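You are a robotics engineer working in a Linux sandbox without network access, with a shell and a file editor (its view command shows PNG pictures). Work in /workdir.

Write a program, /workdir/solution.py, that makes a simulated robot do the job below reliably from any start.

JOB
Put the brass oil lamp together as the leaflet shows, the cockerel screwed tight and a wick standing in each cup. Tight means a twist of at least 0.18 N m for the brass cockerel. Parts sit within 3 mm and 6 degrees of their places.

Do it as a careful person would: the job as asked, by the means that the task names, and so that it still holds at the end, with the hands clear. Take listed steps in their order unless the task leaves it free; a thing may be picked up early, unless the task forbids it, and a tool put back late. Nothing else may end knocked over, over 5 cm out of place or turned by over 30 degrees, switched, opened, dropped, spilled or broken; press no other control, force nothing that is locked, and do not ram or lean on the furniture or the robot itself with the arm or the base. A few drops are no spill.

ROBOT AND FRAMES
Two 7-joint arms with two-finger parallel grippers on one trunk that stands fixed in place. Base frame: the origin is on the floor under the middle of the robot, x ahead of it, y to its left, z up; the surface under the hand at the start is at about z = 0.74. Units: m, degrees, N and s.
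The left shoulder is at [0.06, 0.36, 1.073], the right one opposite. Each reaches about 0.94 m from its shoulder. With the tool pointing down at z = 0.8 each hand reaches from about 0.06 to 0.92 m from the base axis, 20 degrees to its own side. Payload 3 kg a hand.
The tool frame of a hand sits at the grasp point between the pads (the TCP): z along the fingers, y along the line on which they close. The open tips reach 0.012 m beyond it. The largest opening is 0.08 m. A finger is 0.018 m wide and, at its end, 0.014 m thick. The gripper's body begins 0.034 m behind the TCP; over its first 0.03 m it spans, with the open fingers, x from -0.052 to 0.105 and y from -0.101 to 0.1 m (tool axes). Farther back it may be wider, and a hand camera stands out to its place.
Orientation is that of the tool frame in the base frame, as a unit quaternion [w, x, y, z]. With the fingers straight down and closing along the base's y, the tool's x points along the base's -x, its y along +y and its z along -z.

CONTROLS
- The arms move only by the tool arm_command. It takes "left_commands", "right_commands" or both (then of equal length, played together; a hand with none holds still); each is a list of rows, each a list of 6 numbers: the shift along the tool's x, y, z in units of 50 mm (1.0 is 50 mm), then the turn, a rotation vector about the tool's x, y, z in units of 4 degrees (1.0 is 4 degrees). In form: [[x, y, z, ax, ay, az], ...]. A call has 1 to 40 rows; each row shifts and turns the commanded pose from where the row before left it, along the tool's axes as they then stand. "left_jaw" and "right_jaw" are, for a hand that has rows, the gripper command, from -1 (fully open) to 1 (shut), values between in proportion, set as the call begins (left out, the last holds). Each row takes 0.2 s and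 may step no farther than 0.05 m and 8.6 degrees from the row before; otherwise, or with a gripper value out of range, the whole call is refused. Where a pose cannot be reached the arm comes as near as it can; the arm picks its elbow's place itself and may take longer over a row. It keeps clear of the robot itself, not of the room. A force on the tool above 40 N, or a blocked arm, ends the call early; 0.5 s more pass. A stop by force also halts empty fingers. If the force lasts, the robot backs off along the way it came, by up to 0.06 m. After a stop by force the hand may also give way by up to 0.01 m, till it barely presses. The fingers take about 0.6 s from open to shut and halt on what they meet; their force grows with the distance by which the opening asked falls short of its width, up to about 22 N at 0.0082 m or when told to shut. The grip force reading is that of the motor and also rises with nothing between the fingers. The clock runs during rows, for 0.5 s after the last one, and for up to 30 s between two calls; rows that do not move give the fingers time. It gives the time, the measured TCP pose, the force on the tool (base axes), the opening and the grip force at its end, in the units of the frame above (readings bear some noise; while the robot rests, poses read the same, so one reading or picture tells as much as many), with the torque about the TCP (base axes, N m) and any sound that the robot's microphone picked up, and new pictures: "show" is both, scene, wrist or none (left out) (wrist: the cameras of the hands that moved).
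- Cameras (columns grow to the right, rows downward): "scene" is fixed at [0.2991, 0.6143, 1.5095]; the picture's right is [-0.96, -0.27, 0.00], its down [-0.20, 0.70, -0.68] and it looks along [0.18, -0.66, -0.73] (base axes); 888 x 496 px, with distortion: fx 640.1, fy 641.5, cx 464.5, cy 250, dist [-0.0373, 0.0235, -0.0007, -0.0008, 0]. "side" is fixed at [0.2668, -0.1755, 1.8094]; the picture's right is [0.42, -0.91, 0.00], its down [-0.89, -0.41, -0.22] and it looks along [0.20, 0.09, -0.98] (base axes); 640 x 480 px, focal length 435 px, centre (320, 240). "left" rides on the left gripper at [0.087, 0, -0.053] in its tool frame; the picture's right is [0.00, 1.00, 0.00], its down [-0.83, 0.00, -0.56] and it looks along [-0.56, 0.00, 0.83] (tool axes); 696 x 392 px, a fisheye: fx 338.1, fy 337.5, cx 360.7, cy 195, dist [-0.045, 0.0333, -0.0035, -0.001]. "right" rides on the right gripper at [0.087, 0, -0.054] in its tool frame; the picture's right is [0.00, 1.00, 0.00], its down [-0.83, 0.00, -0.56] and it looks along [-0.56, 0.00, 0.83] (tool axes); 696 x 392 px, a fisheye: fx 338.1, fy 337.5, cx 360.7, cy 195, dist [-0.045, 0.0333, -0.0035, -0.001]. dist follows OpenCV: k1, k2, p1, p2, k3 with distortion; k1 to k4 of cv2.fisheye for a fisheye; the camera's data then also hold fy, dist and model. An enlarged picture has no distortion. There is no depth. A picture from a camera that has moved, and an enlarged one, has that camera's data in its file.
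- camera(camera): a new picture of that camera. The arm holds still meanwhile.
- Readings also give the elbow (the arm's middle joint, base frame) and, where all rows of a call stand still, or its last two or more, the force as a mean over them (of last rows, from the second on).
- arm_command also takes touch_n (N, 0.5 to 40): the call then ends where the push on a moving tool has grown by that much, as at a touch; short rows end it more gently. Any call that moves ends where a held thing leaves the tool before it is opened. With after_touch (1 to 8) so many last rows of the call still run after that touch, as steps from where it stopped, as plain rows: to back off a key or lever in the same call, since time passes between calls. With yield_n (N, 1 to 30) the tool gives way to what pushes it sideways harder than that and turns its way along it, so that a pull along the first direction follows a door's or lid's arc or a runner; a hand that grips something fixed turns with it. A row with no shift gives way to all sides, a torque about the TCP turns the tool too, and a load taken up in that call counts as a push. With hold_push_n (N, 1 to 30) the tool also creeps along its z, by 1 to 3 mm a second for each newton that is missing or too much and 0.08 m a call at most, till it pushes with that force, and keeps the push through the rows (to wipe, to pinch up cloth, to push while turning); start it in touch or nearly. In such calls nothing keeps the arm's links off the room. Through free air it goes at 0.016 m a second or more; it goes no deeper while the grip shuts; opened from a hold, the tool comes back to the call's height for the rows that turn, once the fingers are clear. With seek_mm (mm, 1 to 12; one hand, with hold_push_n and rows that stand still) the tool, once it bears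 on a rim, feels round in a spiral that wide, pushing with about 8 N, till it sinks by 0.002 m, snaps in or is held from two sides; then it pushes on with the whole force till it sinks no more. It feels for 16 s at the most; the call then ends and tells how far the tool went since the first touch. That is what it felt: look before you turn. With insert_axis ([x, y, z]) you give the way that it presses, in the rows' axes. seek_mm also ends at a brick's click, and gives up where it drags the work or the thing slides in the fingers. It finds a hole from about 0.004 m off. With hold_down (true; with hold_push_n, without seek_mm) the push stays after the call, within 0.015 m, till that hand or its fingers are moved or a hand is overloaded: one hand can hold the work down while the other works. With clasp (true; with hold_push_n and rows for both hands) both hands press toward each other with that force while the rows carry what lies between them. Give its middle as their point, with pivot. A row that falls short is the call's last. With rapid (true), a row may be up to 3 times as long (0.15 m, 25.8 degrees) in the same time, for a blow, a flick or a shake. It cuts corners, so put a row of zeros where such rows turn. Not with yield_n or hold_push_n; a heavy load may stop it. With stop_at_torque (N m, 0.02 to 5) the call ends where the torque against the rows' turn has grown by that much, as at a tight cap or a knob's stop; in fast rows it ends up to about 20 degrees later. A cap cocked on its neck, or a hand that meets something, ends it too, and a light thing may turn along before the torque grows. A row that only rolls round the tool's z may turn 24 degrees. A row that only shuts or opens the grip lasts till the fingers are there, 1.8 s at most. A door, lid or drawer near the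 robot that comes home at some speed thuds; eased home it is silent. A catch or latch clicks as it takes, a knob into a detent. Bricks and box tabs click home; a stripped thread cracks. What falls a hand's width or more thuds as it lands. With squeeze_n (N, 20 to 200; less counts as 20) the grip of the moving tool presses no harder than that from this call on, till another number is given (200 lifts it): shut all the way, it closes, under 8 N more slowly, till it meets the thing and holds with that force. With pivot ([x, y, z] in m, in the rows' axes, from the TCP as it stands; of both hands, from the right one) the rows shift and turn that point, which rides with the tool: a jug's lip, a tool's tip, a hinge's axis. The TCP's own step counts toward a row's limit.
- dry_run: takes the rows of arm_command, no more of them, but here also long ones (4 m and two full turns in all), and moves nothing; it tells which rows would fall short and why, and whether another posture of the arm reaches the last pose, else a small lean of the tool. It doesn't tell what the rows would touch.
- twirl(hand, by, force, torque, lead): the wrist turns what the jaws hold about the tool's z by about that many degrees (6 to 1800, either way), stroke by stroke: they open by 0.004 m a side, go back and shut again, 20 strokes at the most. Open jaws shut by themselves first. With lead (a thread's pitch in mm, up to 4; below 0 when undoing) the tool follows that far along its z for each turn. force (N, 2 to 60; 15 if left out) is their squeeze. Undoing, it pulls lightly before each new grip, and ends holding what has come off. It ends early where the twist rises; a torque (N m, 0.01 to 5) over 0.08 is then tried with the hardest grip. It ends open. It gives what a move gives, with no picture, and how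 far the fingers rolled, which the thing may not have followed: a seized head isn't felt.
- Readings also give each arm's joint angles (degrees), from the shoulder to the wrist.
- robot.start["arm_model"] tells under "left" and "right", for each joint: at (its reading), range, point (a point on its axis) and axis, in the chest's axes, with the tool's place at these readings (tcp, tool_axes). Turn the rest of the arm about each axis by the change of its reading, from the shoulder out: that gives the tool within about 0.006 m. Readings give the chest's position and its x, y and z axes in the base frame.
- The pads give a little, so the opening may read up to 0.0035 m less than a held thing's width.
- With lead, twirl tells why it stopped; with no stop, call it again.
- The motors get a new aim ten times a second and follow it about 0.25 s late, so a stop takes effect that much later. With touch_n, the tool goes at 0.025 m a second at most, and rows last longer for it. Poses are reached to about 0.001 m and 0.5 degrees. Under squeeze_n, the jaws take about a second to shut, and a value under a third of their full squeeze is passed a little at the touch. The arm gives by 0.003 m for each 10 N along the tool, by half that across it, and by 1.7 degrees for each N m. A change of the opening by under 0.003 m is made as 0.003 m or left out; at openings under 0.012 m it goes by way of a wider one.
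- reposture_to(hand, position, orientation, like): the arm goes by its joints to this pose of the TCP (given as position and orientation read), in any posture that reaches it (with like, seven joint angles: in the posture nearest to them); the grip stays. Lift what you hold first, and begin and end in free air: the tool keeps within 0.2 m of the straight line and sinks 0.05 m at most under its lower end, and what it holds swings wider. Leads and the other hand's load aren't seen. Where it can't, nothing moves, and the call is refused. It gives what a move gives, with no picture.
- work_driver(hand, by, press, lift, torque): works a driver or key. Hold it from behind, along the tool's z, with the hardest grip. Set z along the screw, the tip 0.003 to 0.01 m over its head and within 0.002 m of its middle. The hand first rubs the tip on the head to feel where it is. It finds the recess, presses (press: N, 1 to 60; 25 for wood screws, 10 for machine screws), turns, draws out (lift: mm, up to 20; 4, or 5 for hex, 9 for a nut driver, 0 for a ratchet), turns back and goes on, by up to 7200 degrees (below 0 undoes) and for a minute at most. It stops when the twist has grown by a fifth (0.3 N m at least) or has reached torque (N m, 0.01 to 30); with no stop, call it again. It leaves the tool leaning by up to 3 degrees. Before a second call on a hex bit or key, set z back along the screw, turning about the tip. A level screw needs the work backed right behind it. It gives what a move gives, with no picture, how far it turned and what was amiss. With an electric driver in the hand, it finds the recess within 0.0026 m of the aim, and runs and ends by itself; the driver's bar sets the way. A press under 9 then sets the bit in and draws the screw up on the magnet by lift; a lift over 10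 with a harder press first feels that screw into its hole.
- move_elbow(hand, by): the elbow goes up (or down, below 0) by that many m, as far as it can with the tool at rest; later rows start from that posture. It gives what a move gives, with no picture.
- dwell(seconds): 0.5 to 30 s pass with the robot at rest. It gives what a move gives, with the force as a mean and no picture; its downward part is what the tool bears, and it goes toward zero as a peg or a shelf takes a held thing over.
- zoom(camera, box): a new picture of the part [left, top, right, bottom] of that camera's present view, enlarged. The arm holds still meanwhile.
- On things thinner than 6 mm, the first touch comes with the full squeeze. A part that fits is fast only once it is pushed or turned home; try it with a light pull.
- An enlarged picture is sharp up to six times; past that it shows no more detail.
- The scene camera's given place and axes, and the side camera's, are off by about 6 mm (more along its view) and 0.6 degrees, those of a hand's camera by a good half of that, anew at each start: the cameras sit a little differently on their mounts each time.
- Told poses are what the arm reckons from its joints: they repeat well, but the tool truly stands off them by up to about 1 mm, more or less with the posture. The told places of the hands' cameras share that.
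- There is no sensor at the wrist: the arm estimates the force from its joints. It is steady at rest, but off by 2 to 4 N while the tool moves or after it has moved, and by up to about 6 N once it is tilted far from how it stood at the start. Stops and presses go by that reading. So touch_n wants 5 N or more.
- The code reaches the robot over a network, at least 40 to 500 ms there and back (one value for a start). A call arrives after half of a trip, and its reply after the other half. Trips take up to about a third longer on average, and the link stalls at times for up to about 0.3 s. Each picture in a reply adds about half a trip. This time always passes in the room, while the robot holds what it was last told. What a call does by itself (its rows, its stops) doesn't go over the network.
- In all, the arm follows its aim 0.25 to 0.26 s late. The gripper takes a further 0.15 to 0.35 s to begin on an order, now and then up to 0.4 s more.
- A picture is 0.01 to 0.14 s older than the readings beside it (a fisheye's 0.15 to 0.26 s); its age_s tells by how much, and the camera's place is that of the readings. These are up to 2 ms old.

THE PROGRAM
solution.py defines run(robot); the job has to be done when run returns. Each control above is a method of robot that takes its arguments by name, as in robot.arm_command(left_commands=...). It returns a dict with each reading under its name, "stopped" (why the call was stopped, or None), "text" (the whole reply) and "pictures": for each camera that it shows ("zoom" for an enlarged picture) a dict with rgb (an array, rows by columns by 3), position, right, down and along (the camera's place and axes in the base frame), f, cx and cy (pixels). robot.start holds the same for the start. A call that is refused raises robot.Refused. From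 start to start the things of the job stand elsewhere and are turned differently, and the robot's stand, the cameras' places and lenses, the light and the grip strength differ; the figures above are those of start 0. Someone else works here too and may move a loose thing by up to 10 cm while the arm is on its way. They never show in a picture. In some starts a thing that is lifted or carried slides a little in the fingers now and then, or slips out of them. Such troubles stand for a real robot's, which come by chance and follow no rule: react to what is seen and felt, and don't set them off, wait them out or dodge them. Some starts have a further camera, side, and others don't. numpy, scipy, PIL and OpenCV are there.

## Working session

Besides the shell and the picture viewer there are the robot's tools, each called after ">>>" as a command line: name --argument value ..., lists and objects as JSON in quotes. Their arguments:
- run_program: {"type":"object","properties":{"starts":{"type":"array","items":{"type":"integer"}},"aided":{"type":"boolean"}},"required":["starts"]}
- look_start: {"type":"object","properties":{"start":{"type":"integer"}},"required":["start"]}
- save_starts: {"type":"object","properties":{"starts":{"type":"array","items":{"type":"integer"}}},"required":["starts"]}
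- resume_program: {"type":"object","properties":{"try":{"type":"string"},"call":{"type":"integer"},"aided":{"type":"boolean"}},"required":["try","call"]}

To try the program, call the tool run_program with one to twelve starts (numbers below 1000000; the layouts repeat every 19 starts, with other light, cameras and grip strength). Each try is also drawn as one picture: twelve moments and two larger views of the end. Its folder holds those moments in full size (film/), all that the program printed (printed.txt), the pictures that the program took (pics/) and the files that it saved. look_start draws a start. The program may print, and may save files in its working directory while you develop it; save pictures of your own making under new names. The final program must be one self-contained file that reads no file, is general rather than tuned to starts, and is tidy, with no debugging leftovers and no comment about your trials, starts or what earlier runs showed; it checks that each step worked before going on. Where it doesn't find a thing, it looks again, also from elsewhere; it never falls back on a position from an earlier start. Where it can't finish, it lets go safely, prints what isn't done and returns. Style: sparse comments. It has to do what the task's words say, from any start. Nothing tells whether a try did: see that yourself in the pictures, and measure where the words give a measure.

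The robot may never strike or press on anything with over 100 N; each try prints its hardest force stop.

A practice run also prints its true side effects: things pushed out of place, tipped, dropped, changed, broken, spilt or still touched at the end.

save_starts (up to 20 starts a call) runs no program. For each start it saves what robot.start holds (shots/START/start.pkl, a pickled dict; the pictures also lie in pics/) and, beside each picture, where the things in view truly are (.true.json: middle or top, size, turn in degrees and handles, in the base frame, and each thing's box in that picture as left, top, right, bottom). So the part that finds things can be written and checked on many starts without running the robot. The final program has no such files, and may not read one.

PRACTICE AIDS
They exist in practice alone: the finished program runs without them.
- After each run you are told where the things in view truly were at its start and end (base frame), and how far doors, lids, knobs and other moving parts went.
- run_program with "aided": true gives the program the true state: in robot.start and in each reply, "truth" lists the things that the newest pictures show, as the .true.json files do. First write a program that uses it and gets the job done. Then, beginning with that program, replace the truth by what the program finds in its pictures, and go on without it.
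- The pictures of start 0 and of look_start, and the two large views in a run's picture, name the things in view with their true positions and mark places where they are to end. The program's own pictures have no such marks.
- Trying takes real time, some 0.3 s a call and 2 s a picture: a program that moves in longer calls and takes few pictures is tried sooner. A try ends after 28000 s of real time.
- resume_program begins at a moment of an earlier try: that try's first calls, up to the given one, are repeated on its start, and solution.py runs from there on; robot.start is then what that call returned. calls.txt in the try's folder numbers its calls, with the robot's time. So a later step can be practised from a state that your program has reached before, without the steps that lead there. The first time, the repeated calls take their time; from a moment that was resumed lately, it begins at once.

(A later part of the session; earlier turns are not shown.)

```bash
cd /workdir && ls && wc -l src/*.py
```

```text
dev
pics
runs
shots
solution.py
src
start0
   79 src/a_geom.py
  165 src/b_shapes.py
  150 src/c_vision.py
  227 src/d_survey.py
   88 src/e_hand.py
  160 src/f_arms.py
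  244 src/g_plan.py
  301 src/h_bench.py
  272 src/i_handling.py
  318 src/j_job.py
 2004 total
```

```bash
cd /workdir && cat src/h_bench.py
```

```text
# ---------------------------------------------------------------- what stands where

# Left hand's x, y, yaw and tilt; the right hand mirrors it.
SURVEY = [(0.42, 0.45, -45, 10), (0.38, 0.19, 0, 15), (0.60, 0.19, 0, 15), (0.70, 0.45, -80, 10)]
SEEN, CLEARLY_SEEN, PLAINLY_SEEN = 0.38, 0.45, 0.6
SURE_FROM_AFAR = {"cockerel": 0.7}
SURE_FROM_NEAR = {"wick": 0.68, "cup": 0.56}
ALLOWED_OFF = {"wick": 0.002, "cockerel": 0.008}
AS_IT_IS = range(0, 1, 8)


def standing(view, shape, pose, reach, screens=(), headings=None):
    """Fits an upright shape within `reach` of the pose, turned by about one of the headings (a range)."""
    step, turn = np.clip(reach / 10, 0.001, 0.0016), headings.step / 2 if headings else 0
    search = [span(reach, step)] * 2 + [span(1, 0.5) if turn else [0]]
    fits = [locate(view, shape, lambda x: shifted(pose, (*x[:2], 0)) @ frame(z=heading + turn * x[2]),
                   (reach, reach, 1), search, screens, 800 * step) for heading in headings or [0]]
    return max(fits, key=lambda fit: fit[1])


def leaning(view, part, screens, roll=0):
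    """Fits a lying part anew, free to tip and roll since it may lean on something."""
    half = HEIGHT[part.kind] / 2 * UP
    middle, attitude = carry(part.rest, half), frame() @ part.rest
    attitude[:3, 3] = 0

    def pose_of(x):
        return part.pose @ frame(middle + x[2:5], z=x[5], y=x[0]) @ attitude @ frame(-half, z=roll + x[1])

    rolls = span(32, 8) if part.kind == "cockerel" else [0]
    return lying_at(part.kind, *locate(view, SHAPES[part.kind], pose_of, (8, 10, 0.004, 0.004, 0.002, 5),
                                       [span(12, 4), rolls] + [span(0.004, 0.001)] * 2, screens))


def shows_sink(view, pose):
    match = Match(view, SINK, lambda _: inv(view.pose) @ pose @ frame(HEIGHT["ribbed stem"] * UP))
    return match.lay(None) and match.score(None) > SEEN


def any_way(view, part, reach, screens):
    """The best fit near the part; where it does not plainly rest as was thought, it may rest in any way."""
    fits = []
    for rest in [part.rest] + [rest for rest in (UPRIGHT, *FALLEN[part.kind]) if rest is not part.rest]:
        fit = Part(part.kind, frame(), rest)
        fit.pose, fit.strength = standing(view, fit.shape, part.pose, reach, screens, fit.headings)
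        fits.append(fit)
        if fit.strength > (0.65 if fit.kind in STACK else 0.8):
            return fit
    free = [leaning(view, fit, screens) for fit in fits if fit.lying]
    if part.kind == "cockerel":
        best = max(free, key=lambda fit: fit.strength)
        free += [leaning(view, best, screens, roll) for roll in range(60, 360, 60)]
    return max(fits + free, key=lambda fit: fit.strength + 0.05 * (fit in fits) + 0.07 * (fit is fits[0]))


def spread_over(poses, count):
    return [poses[i] for i in np.unique(np.linspace(0, len(poses) - 1, count).round().astype(int))] if poses else []


class Bench:
    def __init__(self, arms):
        self.arms, self.lamp, self.loose = arms, Lamp(frame()), []
        self.planner = Planner()
        self.calibrated, self.doubted, self.surveys, self.mapped = set(), [], 0, False

    def survey(self):
        """Wide pictures of the table, from somewhat other places each time."""
        arms, shots = self.arms, []
        dx, dy, turn = np.array([0.04, 0.03, 20]) * np.sin(np.array([2.4, 0.9, 4.1]) * self.surveys)
        self.surveys += 1
        for x, y, yaw, tilt in SURVEY:
            arms.go_both({hand: tool_at((x + dx, side * (y + abs(dy)), 1.1), side * (yaw + turn), tilt)
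                          for hand, side in SIDE.items()})
            shots += [(arms.look(hand), arms.in_the_way(hand)) for hand in HANDS]
        return shots

    def take_stock(self):
        overviews = []
        for _ in range(2):
            shots = self.survey()
            fresh = [Overview(view) for view, _ in shots]
            self.find_lamp(fresh)
            for overview, (_, own) in zip(fresh, shots):
                overview.ignore(own)
                overview.ignore(self.lamp.shape())
            overviews += fresh
            self.find_loose(overviews)
            if not self.missing():
                break
        if not self.mapped:
            for overview, part in itertools.product(overviews, self.loose):
                overview.ignore(part.shape)
            self.planner.room = Surroundings(overviews, self.loose + [self.lamp.part(p) for p in self.lamp.fitted])
            self.mapped = not self.missing()

    def find_lamp(self, overviews):
        bases = agreed(overviews, "foot")
        if not bases:
            raise Setback("the foot is not in sight")
        self.lamp.pose[:3, 3] = max(bases, key=lambda base: base.strength).pose[:3, 3]
        if len(self.calibrated) == len(HANDS):
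            self.sight_lamp()
        for hand in HANDS:
            if hand not in self.calibrated:
                self.calibrate(hand)

    def wanted(self):
        """How many of each kind should lie about."""
        used = [PLACES[place][0] for place in self.lamp.fitted]
        return {kind: count - used.count(kind) for kind, count in COUNT.items() if count > used.count(kind)}

    def missing(self):
        found = [part.kind for part in self.loose]
        return [kind for kind, count in self.wanted().items() if found.count(kind) < count]

    def find_loose(self, overviews):
        """Books what plainly stands about. The rest may be hard to see, on the lamp after all, or fallen."""
        known = self.loose
        upright = [part for kind in self.wanted() for part in agreed(overviews, kind)]
        for part, old in itertools.product(upright, known):
            part.strength += 0.18 * (part.kind == old.kind and not old.fallen and apart(part.pose, old.pose) < 0.008)
        sure = [part for part in upright if part.strength > SURE_FROM_AFAR.get(part.kind, 0.78)]
        self.loose = strongest(sure, overlap, self.wanted())
        self.verify([part for part in upright if part.strength > 0.62] + known)
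        self.recount()
        for overview, part in itertools.product(overviews, self.loose):
            overview.ignore(part.shape)
        self.verify([part for kind in self.missing() for rest in (UPRIGHT, *FALLEN[kind])
                     for part in agreed(overviews, kind, rest)])

    def verify(self, candidates):
        """Looks closely at the likeliest candidates; those on what was bare table come first."""
        def new(part):
            return part.kind in self.missing() and not any(
                apart(part.pose, other.pose) < 0.012 if part.lying else overlap(part, other) for other in self.loose)

        def same(a, b):
            return a.kind == b.kind and overlap(a, b)

        for part in candidates:
            part.strength -= 0.1 * sum(same(part, other) for other in self.doubted)
            if self.mapped:
                part.strength -= 0.6 * (1 - self.planner.room.table_share(part.pose[:3, 3], 0.008))
        for part in itertools.islice(filter(new, strongest([p for p in candidates if p.strength > 0.35], same)), 6):
            looks = itertools.islice(self.tour(part.pose[:3, 3] + 0.01 * UP, (5, 20, -10)), 3)
            seen = next(filter(None, (self.close_look(hand, part, 0.02) for hand in looks)), None)
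            if seen and new(seen):
                self.loose.append(seen)
            else:
                self.doubted.append(part)

    def recount(self):
        """Looks at the open places from two sides while parts for them are missing."""
        lamp, looks = self.lamp, self.tour(self.lamp.pose[:3, 3] + 0.12 * UP, (20, 10, -10))
        for _ in range(2):
            places = [place for place in lamp.open_places() if PLACES[place][0] in self.missing()]
            if places and (hand := next(looks, None)):
                for place in places:
                    self.judge(place, self.examine(hand, place))

    def calibrate(self, hand):
        """Finds how the hand's camera sits on its mount, from the foot seen from all round."""
        arms, foot = self.arms, self.lamp.part(FOOT)
        shape, views, offsets = SHAPES["foot"], [], []
        for pose in spread_over(arms.viewpoints(hand, foot.pose[:3, 3] + 0.09 * UP, (10, -10, 25, 40)), 4):
            arms.travel(hand, pose)
            view = arms.zoom(hand, foot.shape, 0.02)
            seen, score = locate(view, shape, lambda x: shifted(foot.pose, x), (0.02, 0.02, 0.01),
                                 [span(0.018, 0.002)] * 2 + [span(0.006, 0.003)], blur_mm=1.5)
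            if score > CLEARLY_SEEN:
                views.append(view)
                offsets.append((seen - foot.pose)[:3, 3])
        if len(views) < 3:
            raise Setback("the foot is not where it was seen")
        rows = np.vstack([np.c_[np.eye(3)[:, :2], -view.told[:3, :3]] for view in views])
        first = np.linalg.solve(rows.T @ rows + np.diag([0, 0, 0.01, 0.01, 0.01]), rows.T @ np.concatenate(offsets))
        misses = np.concatenate(offsets) - rows @ first

        def placing(told, index):
            """x holds the foot's shift, the mount, and how far the arm stood off its told pose at each view."""
            return lambda x: inv(told @ twist(x[2:8])) @ shifted(foot.pose, (*x[:2], 0) + x[8 + 3 * index:][:3])

        x, _ = refine([Match(view, shape, placing(view.told, index)) for index, view in enumerate(views)],
                      [*first, 0, 0, 0, *misses], [0.02] * 2 + [0.005] * 3 + [0.008] * 3 + [0.0006] * len(misses),
                      (1.5, 1, 1, 0.7, 0.5, 0.4, 0.4, 0.4, 0.4))
        if np.abs(x[8:]).max() > 0.003:
            raise Setback("the foot has moved")
        self.lamp.pose[:2, 3] += x[:2]
        arms.mount[hand][:] = x[2:8]
        self.calibrated.add(hand)

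    def tour(self, point, tilts):
        """Brings one hand after another to places from which it sees the point."""
        for hand in sorted(HANDS, key=lambda h: norm(point - SHOULDER[h])):
            poses = spread_over(self.arms.viewpoints(hand, point, tilts), 5)
            for pose in sorted(poses, key=lambda p: mismatch(p, self.arms.tool(hand))[1])[:3]:
                self.arms.travel(hand, pose)
                yield hand

    def fit_lamp(self, hand, reach, headings):
        lamp = self.lamp
        view = self.arms.zoom(hand, lamp.shape(), reach)
        pose, score = standing(view, placed(lamp.shape(), inv(lamp.pose)), lamp.pose, reach,
                               self.arms.in_the_way(hand), headings if CROWN in lamp.fitted else None)
        if score > SEEN:
            lamp.pose = pose
        return score > SEEN

    def sight_lamp(self):
        for hand in self.tour(self.lamp.pose[:3, 3] + 0.1 * UP, (10, -10, 25)):
            if self.fit_lamp(hand, 0.016, range(-36, 36, 12)):
                return
        raise Setback("the lamp is not where it was seen")

    def around(self, hand, part):
        """What may hide some of a loose part from the hand's camera."""
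        others = [piece for other in self.loose if other is not part for piece in other.shape]
        return others + self.arms.in_the_way(hand) + (self.lamp.shape() if part.kind != "foot" else [])

    def close_look(self, hand, part, reach):
        """The loose part as the hand's camera shows it, or None."""
        view = self.arms.zoom(hand, part.shape, reach + 0.002)
        seen = any_way(view, part, reach, self.around(hand, part))
        if seen.kind == "ribbed stem" and not seen.lying:
            seen.rest = settled(seen.kind, FLIP) if shows_sink(view, seen.pose) else UPRIGHT
        return seen if seen.strength > SURE_FROM_NEAR.get(part.kind, SEEN) else None

    def sight_loose(self, hand, part):
        seen = self.close_look(hand, part, 0.012)
        if seen is None:
            self.doubted.append(part)
            raise Setback(f"the {part.kind} is not where it was seen")
        return seen

    def still_there(self, hand, part):
        view = self.arms.zoom(hand, part.shape, 0.005)
        _, score = locate(view, placed(SHAPES[part.kind], part.rest), lambda x: shifted(part.pose, x), [0.002] * 3,
                          [span(0.002, 0.001)] * 3, self.around(hand, part))
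        return score > SEEN

    def seat(self, hand, goal):
        """Where the origin of a part belongs at the station, by a close look at what is to bear it."""
        lamp = self.lamp
        if goal.part.kind in STACK:
            found = self.fit_lamp(hand, 0.005, AS_IT_IS)
        else:
            found = self.fit_bearer(hand, self.zoom_place(hand, goal.place), goal.place)
        if not found:
            raise Setback(f"the place for the {goal.part.kind} is not as it was seen")
        return np.array([*lamp.part(goal.place).pose[:2, 3], goal.part.pose[2, 3]])

    def zoom_place(self, hand, place):
        part = self.lamp.part(place)
        cup = self.lamp.part(bearer(place)).shape if part.kind == "wick" else []
        return self.arms.zoom(hand, part.shape + cup, 0.007)

    def fit_bearer(self, hand, view, place):
        """Shifts the lamp's pose so that the ring or cup under the place lies as the picture shows it."""
        lamp, under = self.lamp, self.lamp.part(bearer(place))
        screens = lamp.shape(but=bearer(place)) + self.arms.in_the_way(hand)
        pose, score = standing(view, SHAPES[under.kind], under.pose, 0.006, screens)
        if score > CLEARLY_SEEN:
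            lamp.pose = shifted(lamp.pose, (pose - under.pose)[:3, 3])
        return score > CLEARLY_SEEN

    def examine(self, hand, place):
        """The part at its place as the hand's camera shows it, or None."""
        view, kind = self.zoom_place(hand, place), PLACES[place][0]
        if kind == "wick" and not self.fit_bearer(hand, view, place):
            return None
        screens = self.lamp.shape(but=place) + self.arms.in_the_way(hand)
        headings = {CROWN: range(-36, 36, 12), COCKEREL: range(0, 360, 20)}.get(place)
        reach = 0.012 if kind == "wick" else 0.008
        pose, score = standing(view, SHAPES[kind], self.lamp.part(place).pose, reach, screens, headings)
        return Part(kind, pose) if score > (SEEN if kind in STACK else PLAINLY_SEEN) else None

    def judge(self, place, seen):
        """Books the place as filled or not. A wick off the middle of its cup fills it, but is to be set right."""
        lamp = self.lamp
        lamp.fitted.discard(place)
        lamp.off_centre.discard(place)
        if seen is None:
            return False
        if apart(seen.pose, lamp.part(place).pose) > ALLOWED_OFF.get(seen.kind, 0.004):
            if seen.kind != "wick":
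                return False
            lamp.off_centre.add(place)
        lamp.fitted.add(place)
        if place == CROWN:
            lamp.pose = shifted(seen.pose, -STACK["crown"] * UP)
        if place == COCKEREL:
            lamp.beak = bearing((inv(lamp.pose) @ seen.pose)[:, 0])
        return True

    def confirm(self, hand, place):
        """Checks a place, from elsewhere too if need be."""
        looks = itertools.chain([hand], self.tour(self.lamp.part(place).pose[:3, 3] + 0.02 * UP, (25, 10, -10)))
        if not self.judge(place, next(filter(None, (self.examine(hand, place) for hand in looks)), None)):
            raise Setback(f"the {PLACES[place][0]} is not in its place")
```

```bash
cd /workdir && cat src/a_geom.py src/c_vision.py; ls dev
```

```text
"""Puts the brass oil lamp together: stems, crown, cockerel, five cups and five wicks."""
import itertools
from dataclasses import dataclass, field

import cv2
import numpy as np
from scipy import ndimage
from scipy.optimize import linear_sum_assignment
from scipy.spatial.transform import Rotation

TABLE = 0.74
UP = np.array([0.0, 0.0, 1.0])
HANDS = ("left", "right")


# ---------------------------------------------------------------- frames

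def frame(at=(0, 0, 0), **turns):
    """A 4x4 pose; turns are in degrees about the named axes, outermost first."""
    pose = np.eye(4)
    for axis, degrees in turns.items():
        pose[:3, :3] = pose[:3, :3] @ cv2.Rodrigues(np.eye(3)["xyz".index(axis)] * np.radians(degrees))[0]
    pose[:3, 3] = at
    return pose


def twist(six):
    pose = frame(six[:3])
    pose[:3, :3] = cv2.Rodrigues(np.array(six[3:], float))[0]
    return pose


def shifted(pose, by):
    moved = pose.copy()
    moved[:3, 3] += by
    return moved


def carry(pose, points):
    return np.asarray(points) @ pose[:3, :3].T + pose[:3, 3]


inv = np.linalg.inv
norm = np.linalg.norm


def unit(v):
    return v / np.maximum(norm(v, axis=-1, keepdims=True), 1e-12)


def wrap(degrees, period=360):
    return (degrees + period / 2) % period - period / 2


def bearing(v):
    return float(np.degrees(np.arctan2(v[1], v[0])))


def toward(degrees):
    return np.array([np.cos(np.radians(degrees)), np.sin(np.radians(degrees)), 0.0])


def apart(a, b):
    return float(norm(a[:2, 3] - b[:2, 3]))


def mismatch(a, b):
    step = inv(a) @ b
    return norm(step[:3, 3]), np.degrees(Rotation.from_matrix(step[:3, :3]).magnitude())


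def alike(a, b, distance, angle):
    return (np.array(mismatch(a, b)) < (distance, angle)).all()


def lean(pose):
    return float(np.degrees(np.arccos(np.clip(pose[2, 2], -1, 1))))


# ---------------------------------------------------------------- pictures

class View:
    """A picture with its lens; `told` is the camera's pose as reported, `mount` the correction found for it."""

    def __init__(self, picture, mount=None):
        self.rgb = picture["rgb"]
        self.focal = np.array([picture["f"], picture.get("fy", picture["f"])])
        self.centre = np.array([picture["cx"], picture["cy"]], float)
        self.fisheye = picture["dist"] if picture.get("model") == "fisheye" else None
        self.told = frame(picture["position"])
        self.told[:3, :3] = np.array([picture["right"], picture["down"], picture["along"]]).T
        self.mount = np.zeros(6) if mount is None else mount
        self._slopes = None

    @property
    def pose(self):
        return self.told @ twist(self.mount)

    def lens(self, p):
        depth = np.maximum(p[..., 2:], 1e-3)
        if self.fisheye is None:
            return self.centre + self.focal * p[..., :2] / depth
        off = norm(p[..., :2], axis=-1, keepdims=True) + 1e-9
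        angle = np.arctan2(off, depth)
        bent = angle * (1 + sum(k * angle ** (2 * i + 2) for i, k in enumerate(self.fisheye)))
        return self.centre + self.focal * p[..., :2] * bent / off

    def pixels(self, points):
        return self.lens(carry(inv(self.pose), points))

    def on_level(self, pixels, z):
        flat = (np.array(pixels, float) - self.centre) / self.focal
        if self.fisheye is not None:
            flat = cv2.fisheye.undistortPoints(flat.reshape(-1, 1, 2), np.eye(3), np.array(self.fisheye))
        rays = np.insert(flat.reshape(-1, 2), 2, 1, axis=1) @ self.pose[:3, :3].T
        return self.pose[:3, 3] + rays * (z - self.pose[2, 3]) / np.minimum(rays[:, 2:], -1e-3)

    def shows(self, pixels, border=4):
        return ((pixels > border) & (pixels < np.array(self.rgb.shape[1::-1]) - 1 - border)).all(-1)

    @property
    def slopes(self):
        """Per pixel: how clearly an edge runs there (0 to 1), as a vector at twice its angle, and its steepness."""
        if self._slopes is None:
            image = cv2.GaussianBlur(np.sqrt(self.rgb.astype(np.float32) + 4), (0, 0), 1.3)
            dx, dy = (cv2.Sobel(image, -1, i, 1 - i, scale=1 / 8) for i in (1, 0))
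            cos, sin = (dx * dx - dy * dy).sum(2), 2 * (dx * dy).sum(2)
            power = np.hypot(cos, sin)
            clear = 1 / (power + max(12 * np.median(power), 0.01))
            self._slopes = np.dstack([cos * clear, sin * clear, np.sqrt(power)])
        return self._slopes


def sample(image, pixels):
    spots = pixels.reshape(-1, pixels.shape[-2], 2).astype(np.float32)
    return cv2.remap(image, spots, None, cv2.INTER_LINEAR).reshape(*pixels.shape[:-1], *image.shape[2:])


def doubled(normals):
    return np.stack([normals[..., 0] ** 2 - normals[..., 1] ** 2, 2 * normals[..., 0] * normals[..., 1]], -1)


class Match:
    """A shape's edges laid over one picture. `place(x)` is the shape's pose as the camera sees it."""

    def __init__(self, view, shape, place, screens=()):
        self.view, self.shape, self.place = view, shape, place
        self.screens = placed(screens, inv(view.pose))

    def lay(self, x):
        back = inv(self.place(x))
        points, ways = visible_edges(self.shape, back[:3, 3], placed(self.screens, back))
        pixels = self.pixels(x, points)
        along = unit(self.pixels(x, points + 1e-4 * ways) - pixels)
        shown = self.view.shows(pixels)
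        self.points, self.normals = points[shown], along[shown, ::-1] * [1, -1]
        self.scale = self.view.focal[0] / 1000 / norm(carry(self.place(x), points.mean(0))) if len(points) else 1
        return len(self.points) >= 20

    def pixels(self, x, points=None):
        return self.view.lens(carry(self.place(x), self.points if points is None else points))

    def sweep(self, trials, blur_mm):
        """How well the edges lie for each of the trial values."""
        shrink = max(1.0, blur_mm * self.scale / 1.5)
        field = cv2.resize(self.view.slopes[..., :2], None, fx=1 / shrink, fy=1 / shrink, interpolation=cv2.INTER_AREA)
        field = cv2.GaussianBlur(field, (0, 0), blur_mm * self.scale / shrink)
        every = max(1, len(self.points) // 250)
        poses = np.array([self.place(trial) for trial in trials])
        pixels = self.view.lens(self.points[::every] @ poses[:, :3, :3].transpose(0, 2, 1) + poses[:, None, :3, 3])
        return (sample(field, (pixels + 0.5) / shrink - 0.5) * doubled(self.normals[::every])).sum(2).mean(1)

    def nearest(self, x, reach):
        """For each point, how far along its normal the best edge lies (pixels), and how clear that edge is."""
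        steps = np.arange(-int(reach) - 2, int(reach) + 3)
        seen = sample(self.view.slopes, self.pixels(x)[:, None] + steps[:, None] * self.normals[:, None])
        clear = (seen[..., :2] * doubled(self.normals)[:, None]).sum(2)[:, 1:-1]
        before, steep, after = seen[:, :-2, 2], seen[:, 1:-1, 2], seen[:, 2:, 2]
        clear = np.where((steep > before) & (steep >= after), np.maximum(clear, 0), 0)
        offsets = steps[1:-1] + (after - before) / np.maximum(2 * (2 * steep - before - after), 1e-6)
        best = np.arange(len(seen)), np.argmax(clear / (1 + (steps[1:-1] / reach) ** 2), 1)
        return np.where(clear[best] > 0, offsets[best], 0), clear[best]

    def score(self, x):
        tolerance = max(1.2, 0.3 * self.scale)
        offsets, clear = self.nearest(x, 2 * tolerance)
        return float(np.mean((np.abs(offsets) < tolerance) * np.minimum(clear / 0.5, 1)))


def refine(matches, x, spread, reaches_mm=(1.5, 1.0, 0.7, 0.5, 0.4, 0.4)):
    """Least-squares fit of x to the matches; `spread` is how far each value may be expected to be from zero."""
    x, spread = np.array(x, float), np.array(spread, float)
    for i, reach_mm in enumerate(reaches_mm):
        if i % 3 == 0 and not all([match.lay(x) for match in matches]):
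            return x, 0.0
        rows, misses, weights = [], [], []
        for match in matches:
            reach = max(2.0, reach_mm * match.scale)
            offsets, clear = match.nearest(x, reach)
            base = match.pixels(x)
            rows.append(np.array([((match.pixels(x + d) - base) * match.normals).sum(1)
                                  for d in np.diag(spread * 1e-3)]).T * 1e3 / reach)
            misses.append(offsets / reach)
            weights.append(clear ** 2)
        rows, misses, weights = np.vstack(rows), np.concatenate(misses), np.concatenate(weights)
        step = np.zeros(len(x))
        for _ in range(4):
            w = weights / (1 + (2.5 * (misses - rows @ step)) ** 2)
            step = np.linalg.solve(rows.T * w @ rows + np.eye(len(x)), rows.T * w @ misses - x / spread)
        x += step * spread
    return x, min(match.score(x) for match in matches)


def locate(view, shape, pose_of, spread, search, screens=(), blur_mm=0.8):
    """Fits pose_of(x), starting from the best of a grid (`search`: a list of values for each of the first x)."""
    to_camera = inv(view.pose)
    match = Match(view, shape, lambda x: to_camera @ pose_of(x), screens)
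    x = np.zeros(len(spread))
    if not match.lay(x):
        return pose_of(x), 0.0
    trials = np.array([[*values, *x[len(values):]] for values in itertools.product(*search)])
    x, score = refine([match], trials[np.argmax(match.sweep(trials, blur_mm))], spread)
    return pose_of(x), score


def span(half, step):
    return np.arange(-round(half / step), round(half / step) + 1) * step


a.jpg
b.jpg
base.py
bend.py
build.sh
cal.py
closebench.py
collect.py
data.py
dbg.py
depth.py
ed.py
empty.py
exp_elbow.py
hough.py
lab.py
lab2.py
lamp.py
lay.png
lay.py
lint.py
m_left0.jpg
m_left1.jpg
m_left2.jpg
m_right0.jpg
m_right1.jpg
m_right2.jpg
m_scene0.jpg
m_scene1.jpg
m_scene2.jpg
m_side0.jpg
m_side1.jpg
m_side2.jpg
mk.sh
mkdrop.sh
mkworld.py
mm.txt
mock.py
mockfall.py
mockmove.py
mont.py
mounts.pkl
moves.py
resurvey.py
right.py
rooms.py
sheet.py
show.py
sight.pkl
sinktest.py
solution_011.py
src_011
src_013
src_014
src_016pre
src_018
t1.py
t2.py
t3.py
t4.py
t5.py
t6.py
t7.py
t8.py
t9.py
tail.py
tplan.py
tsurv.py
viz.py
wickgrip.py
wickstat.py
worlds
worlds.pkl
worlds.py
zfree.pkl
zfree.py
zfree2.py
```

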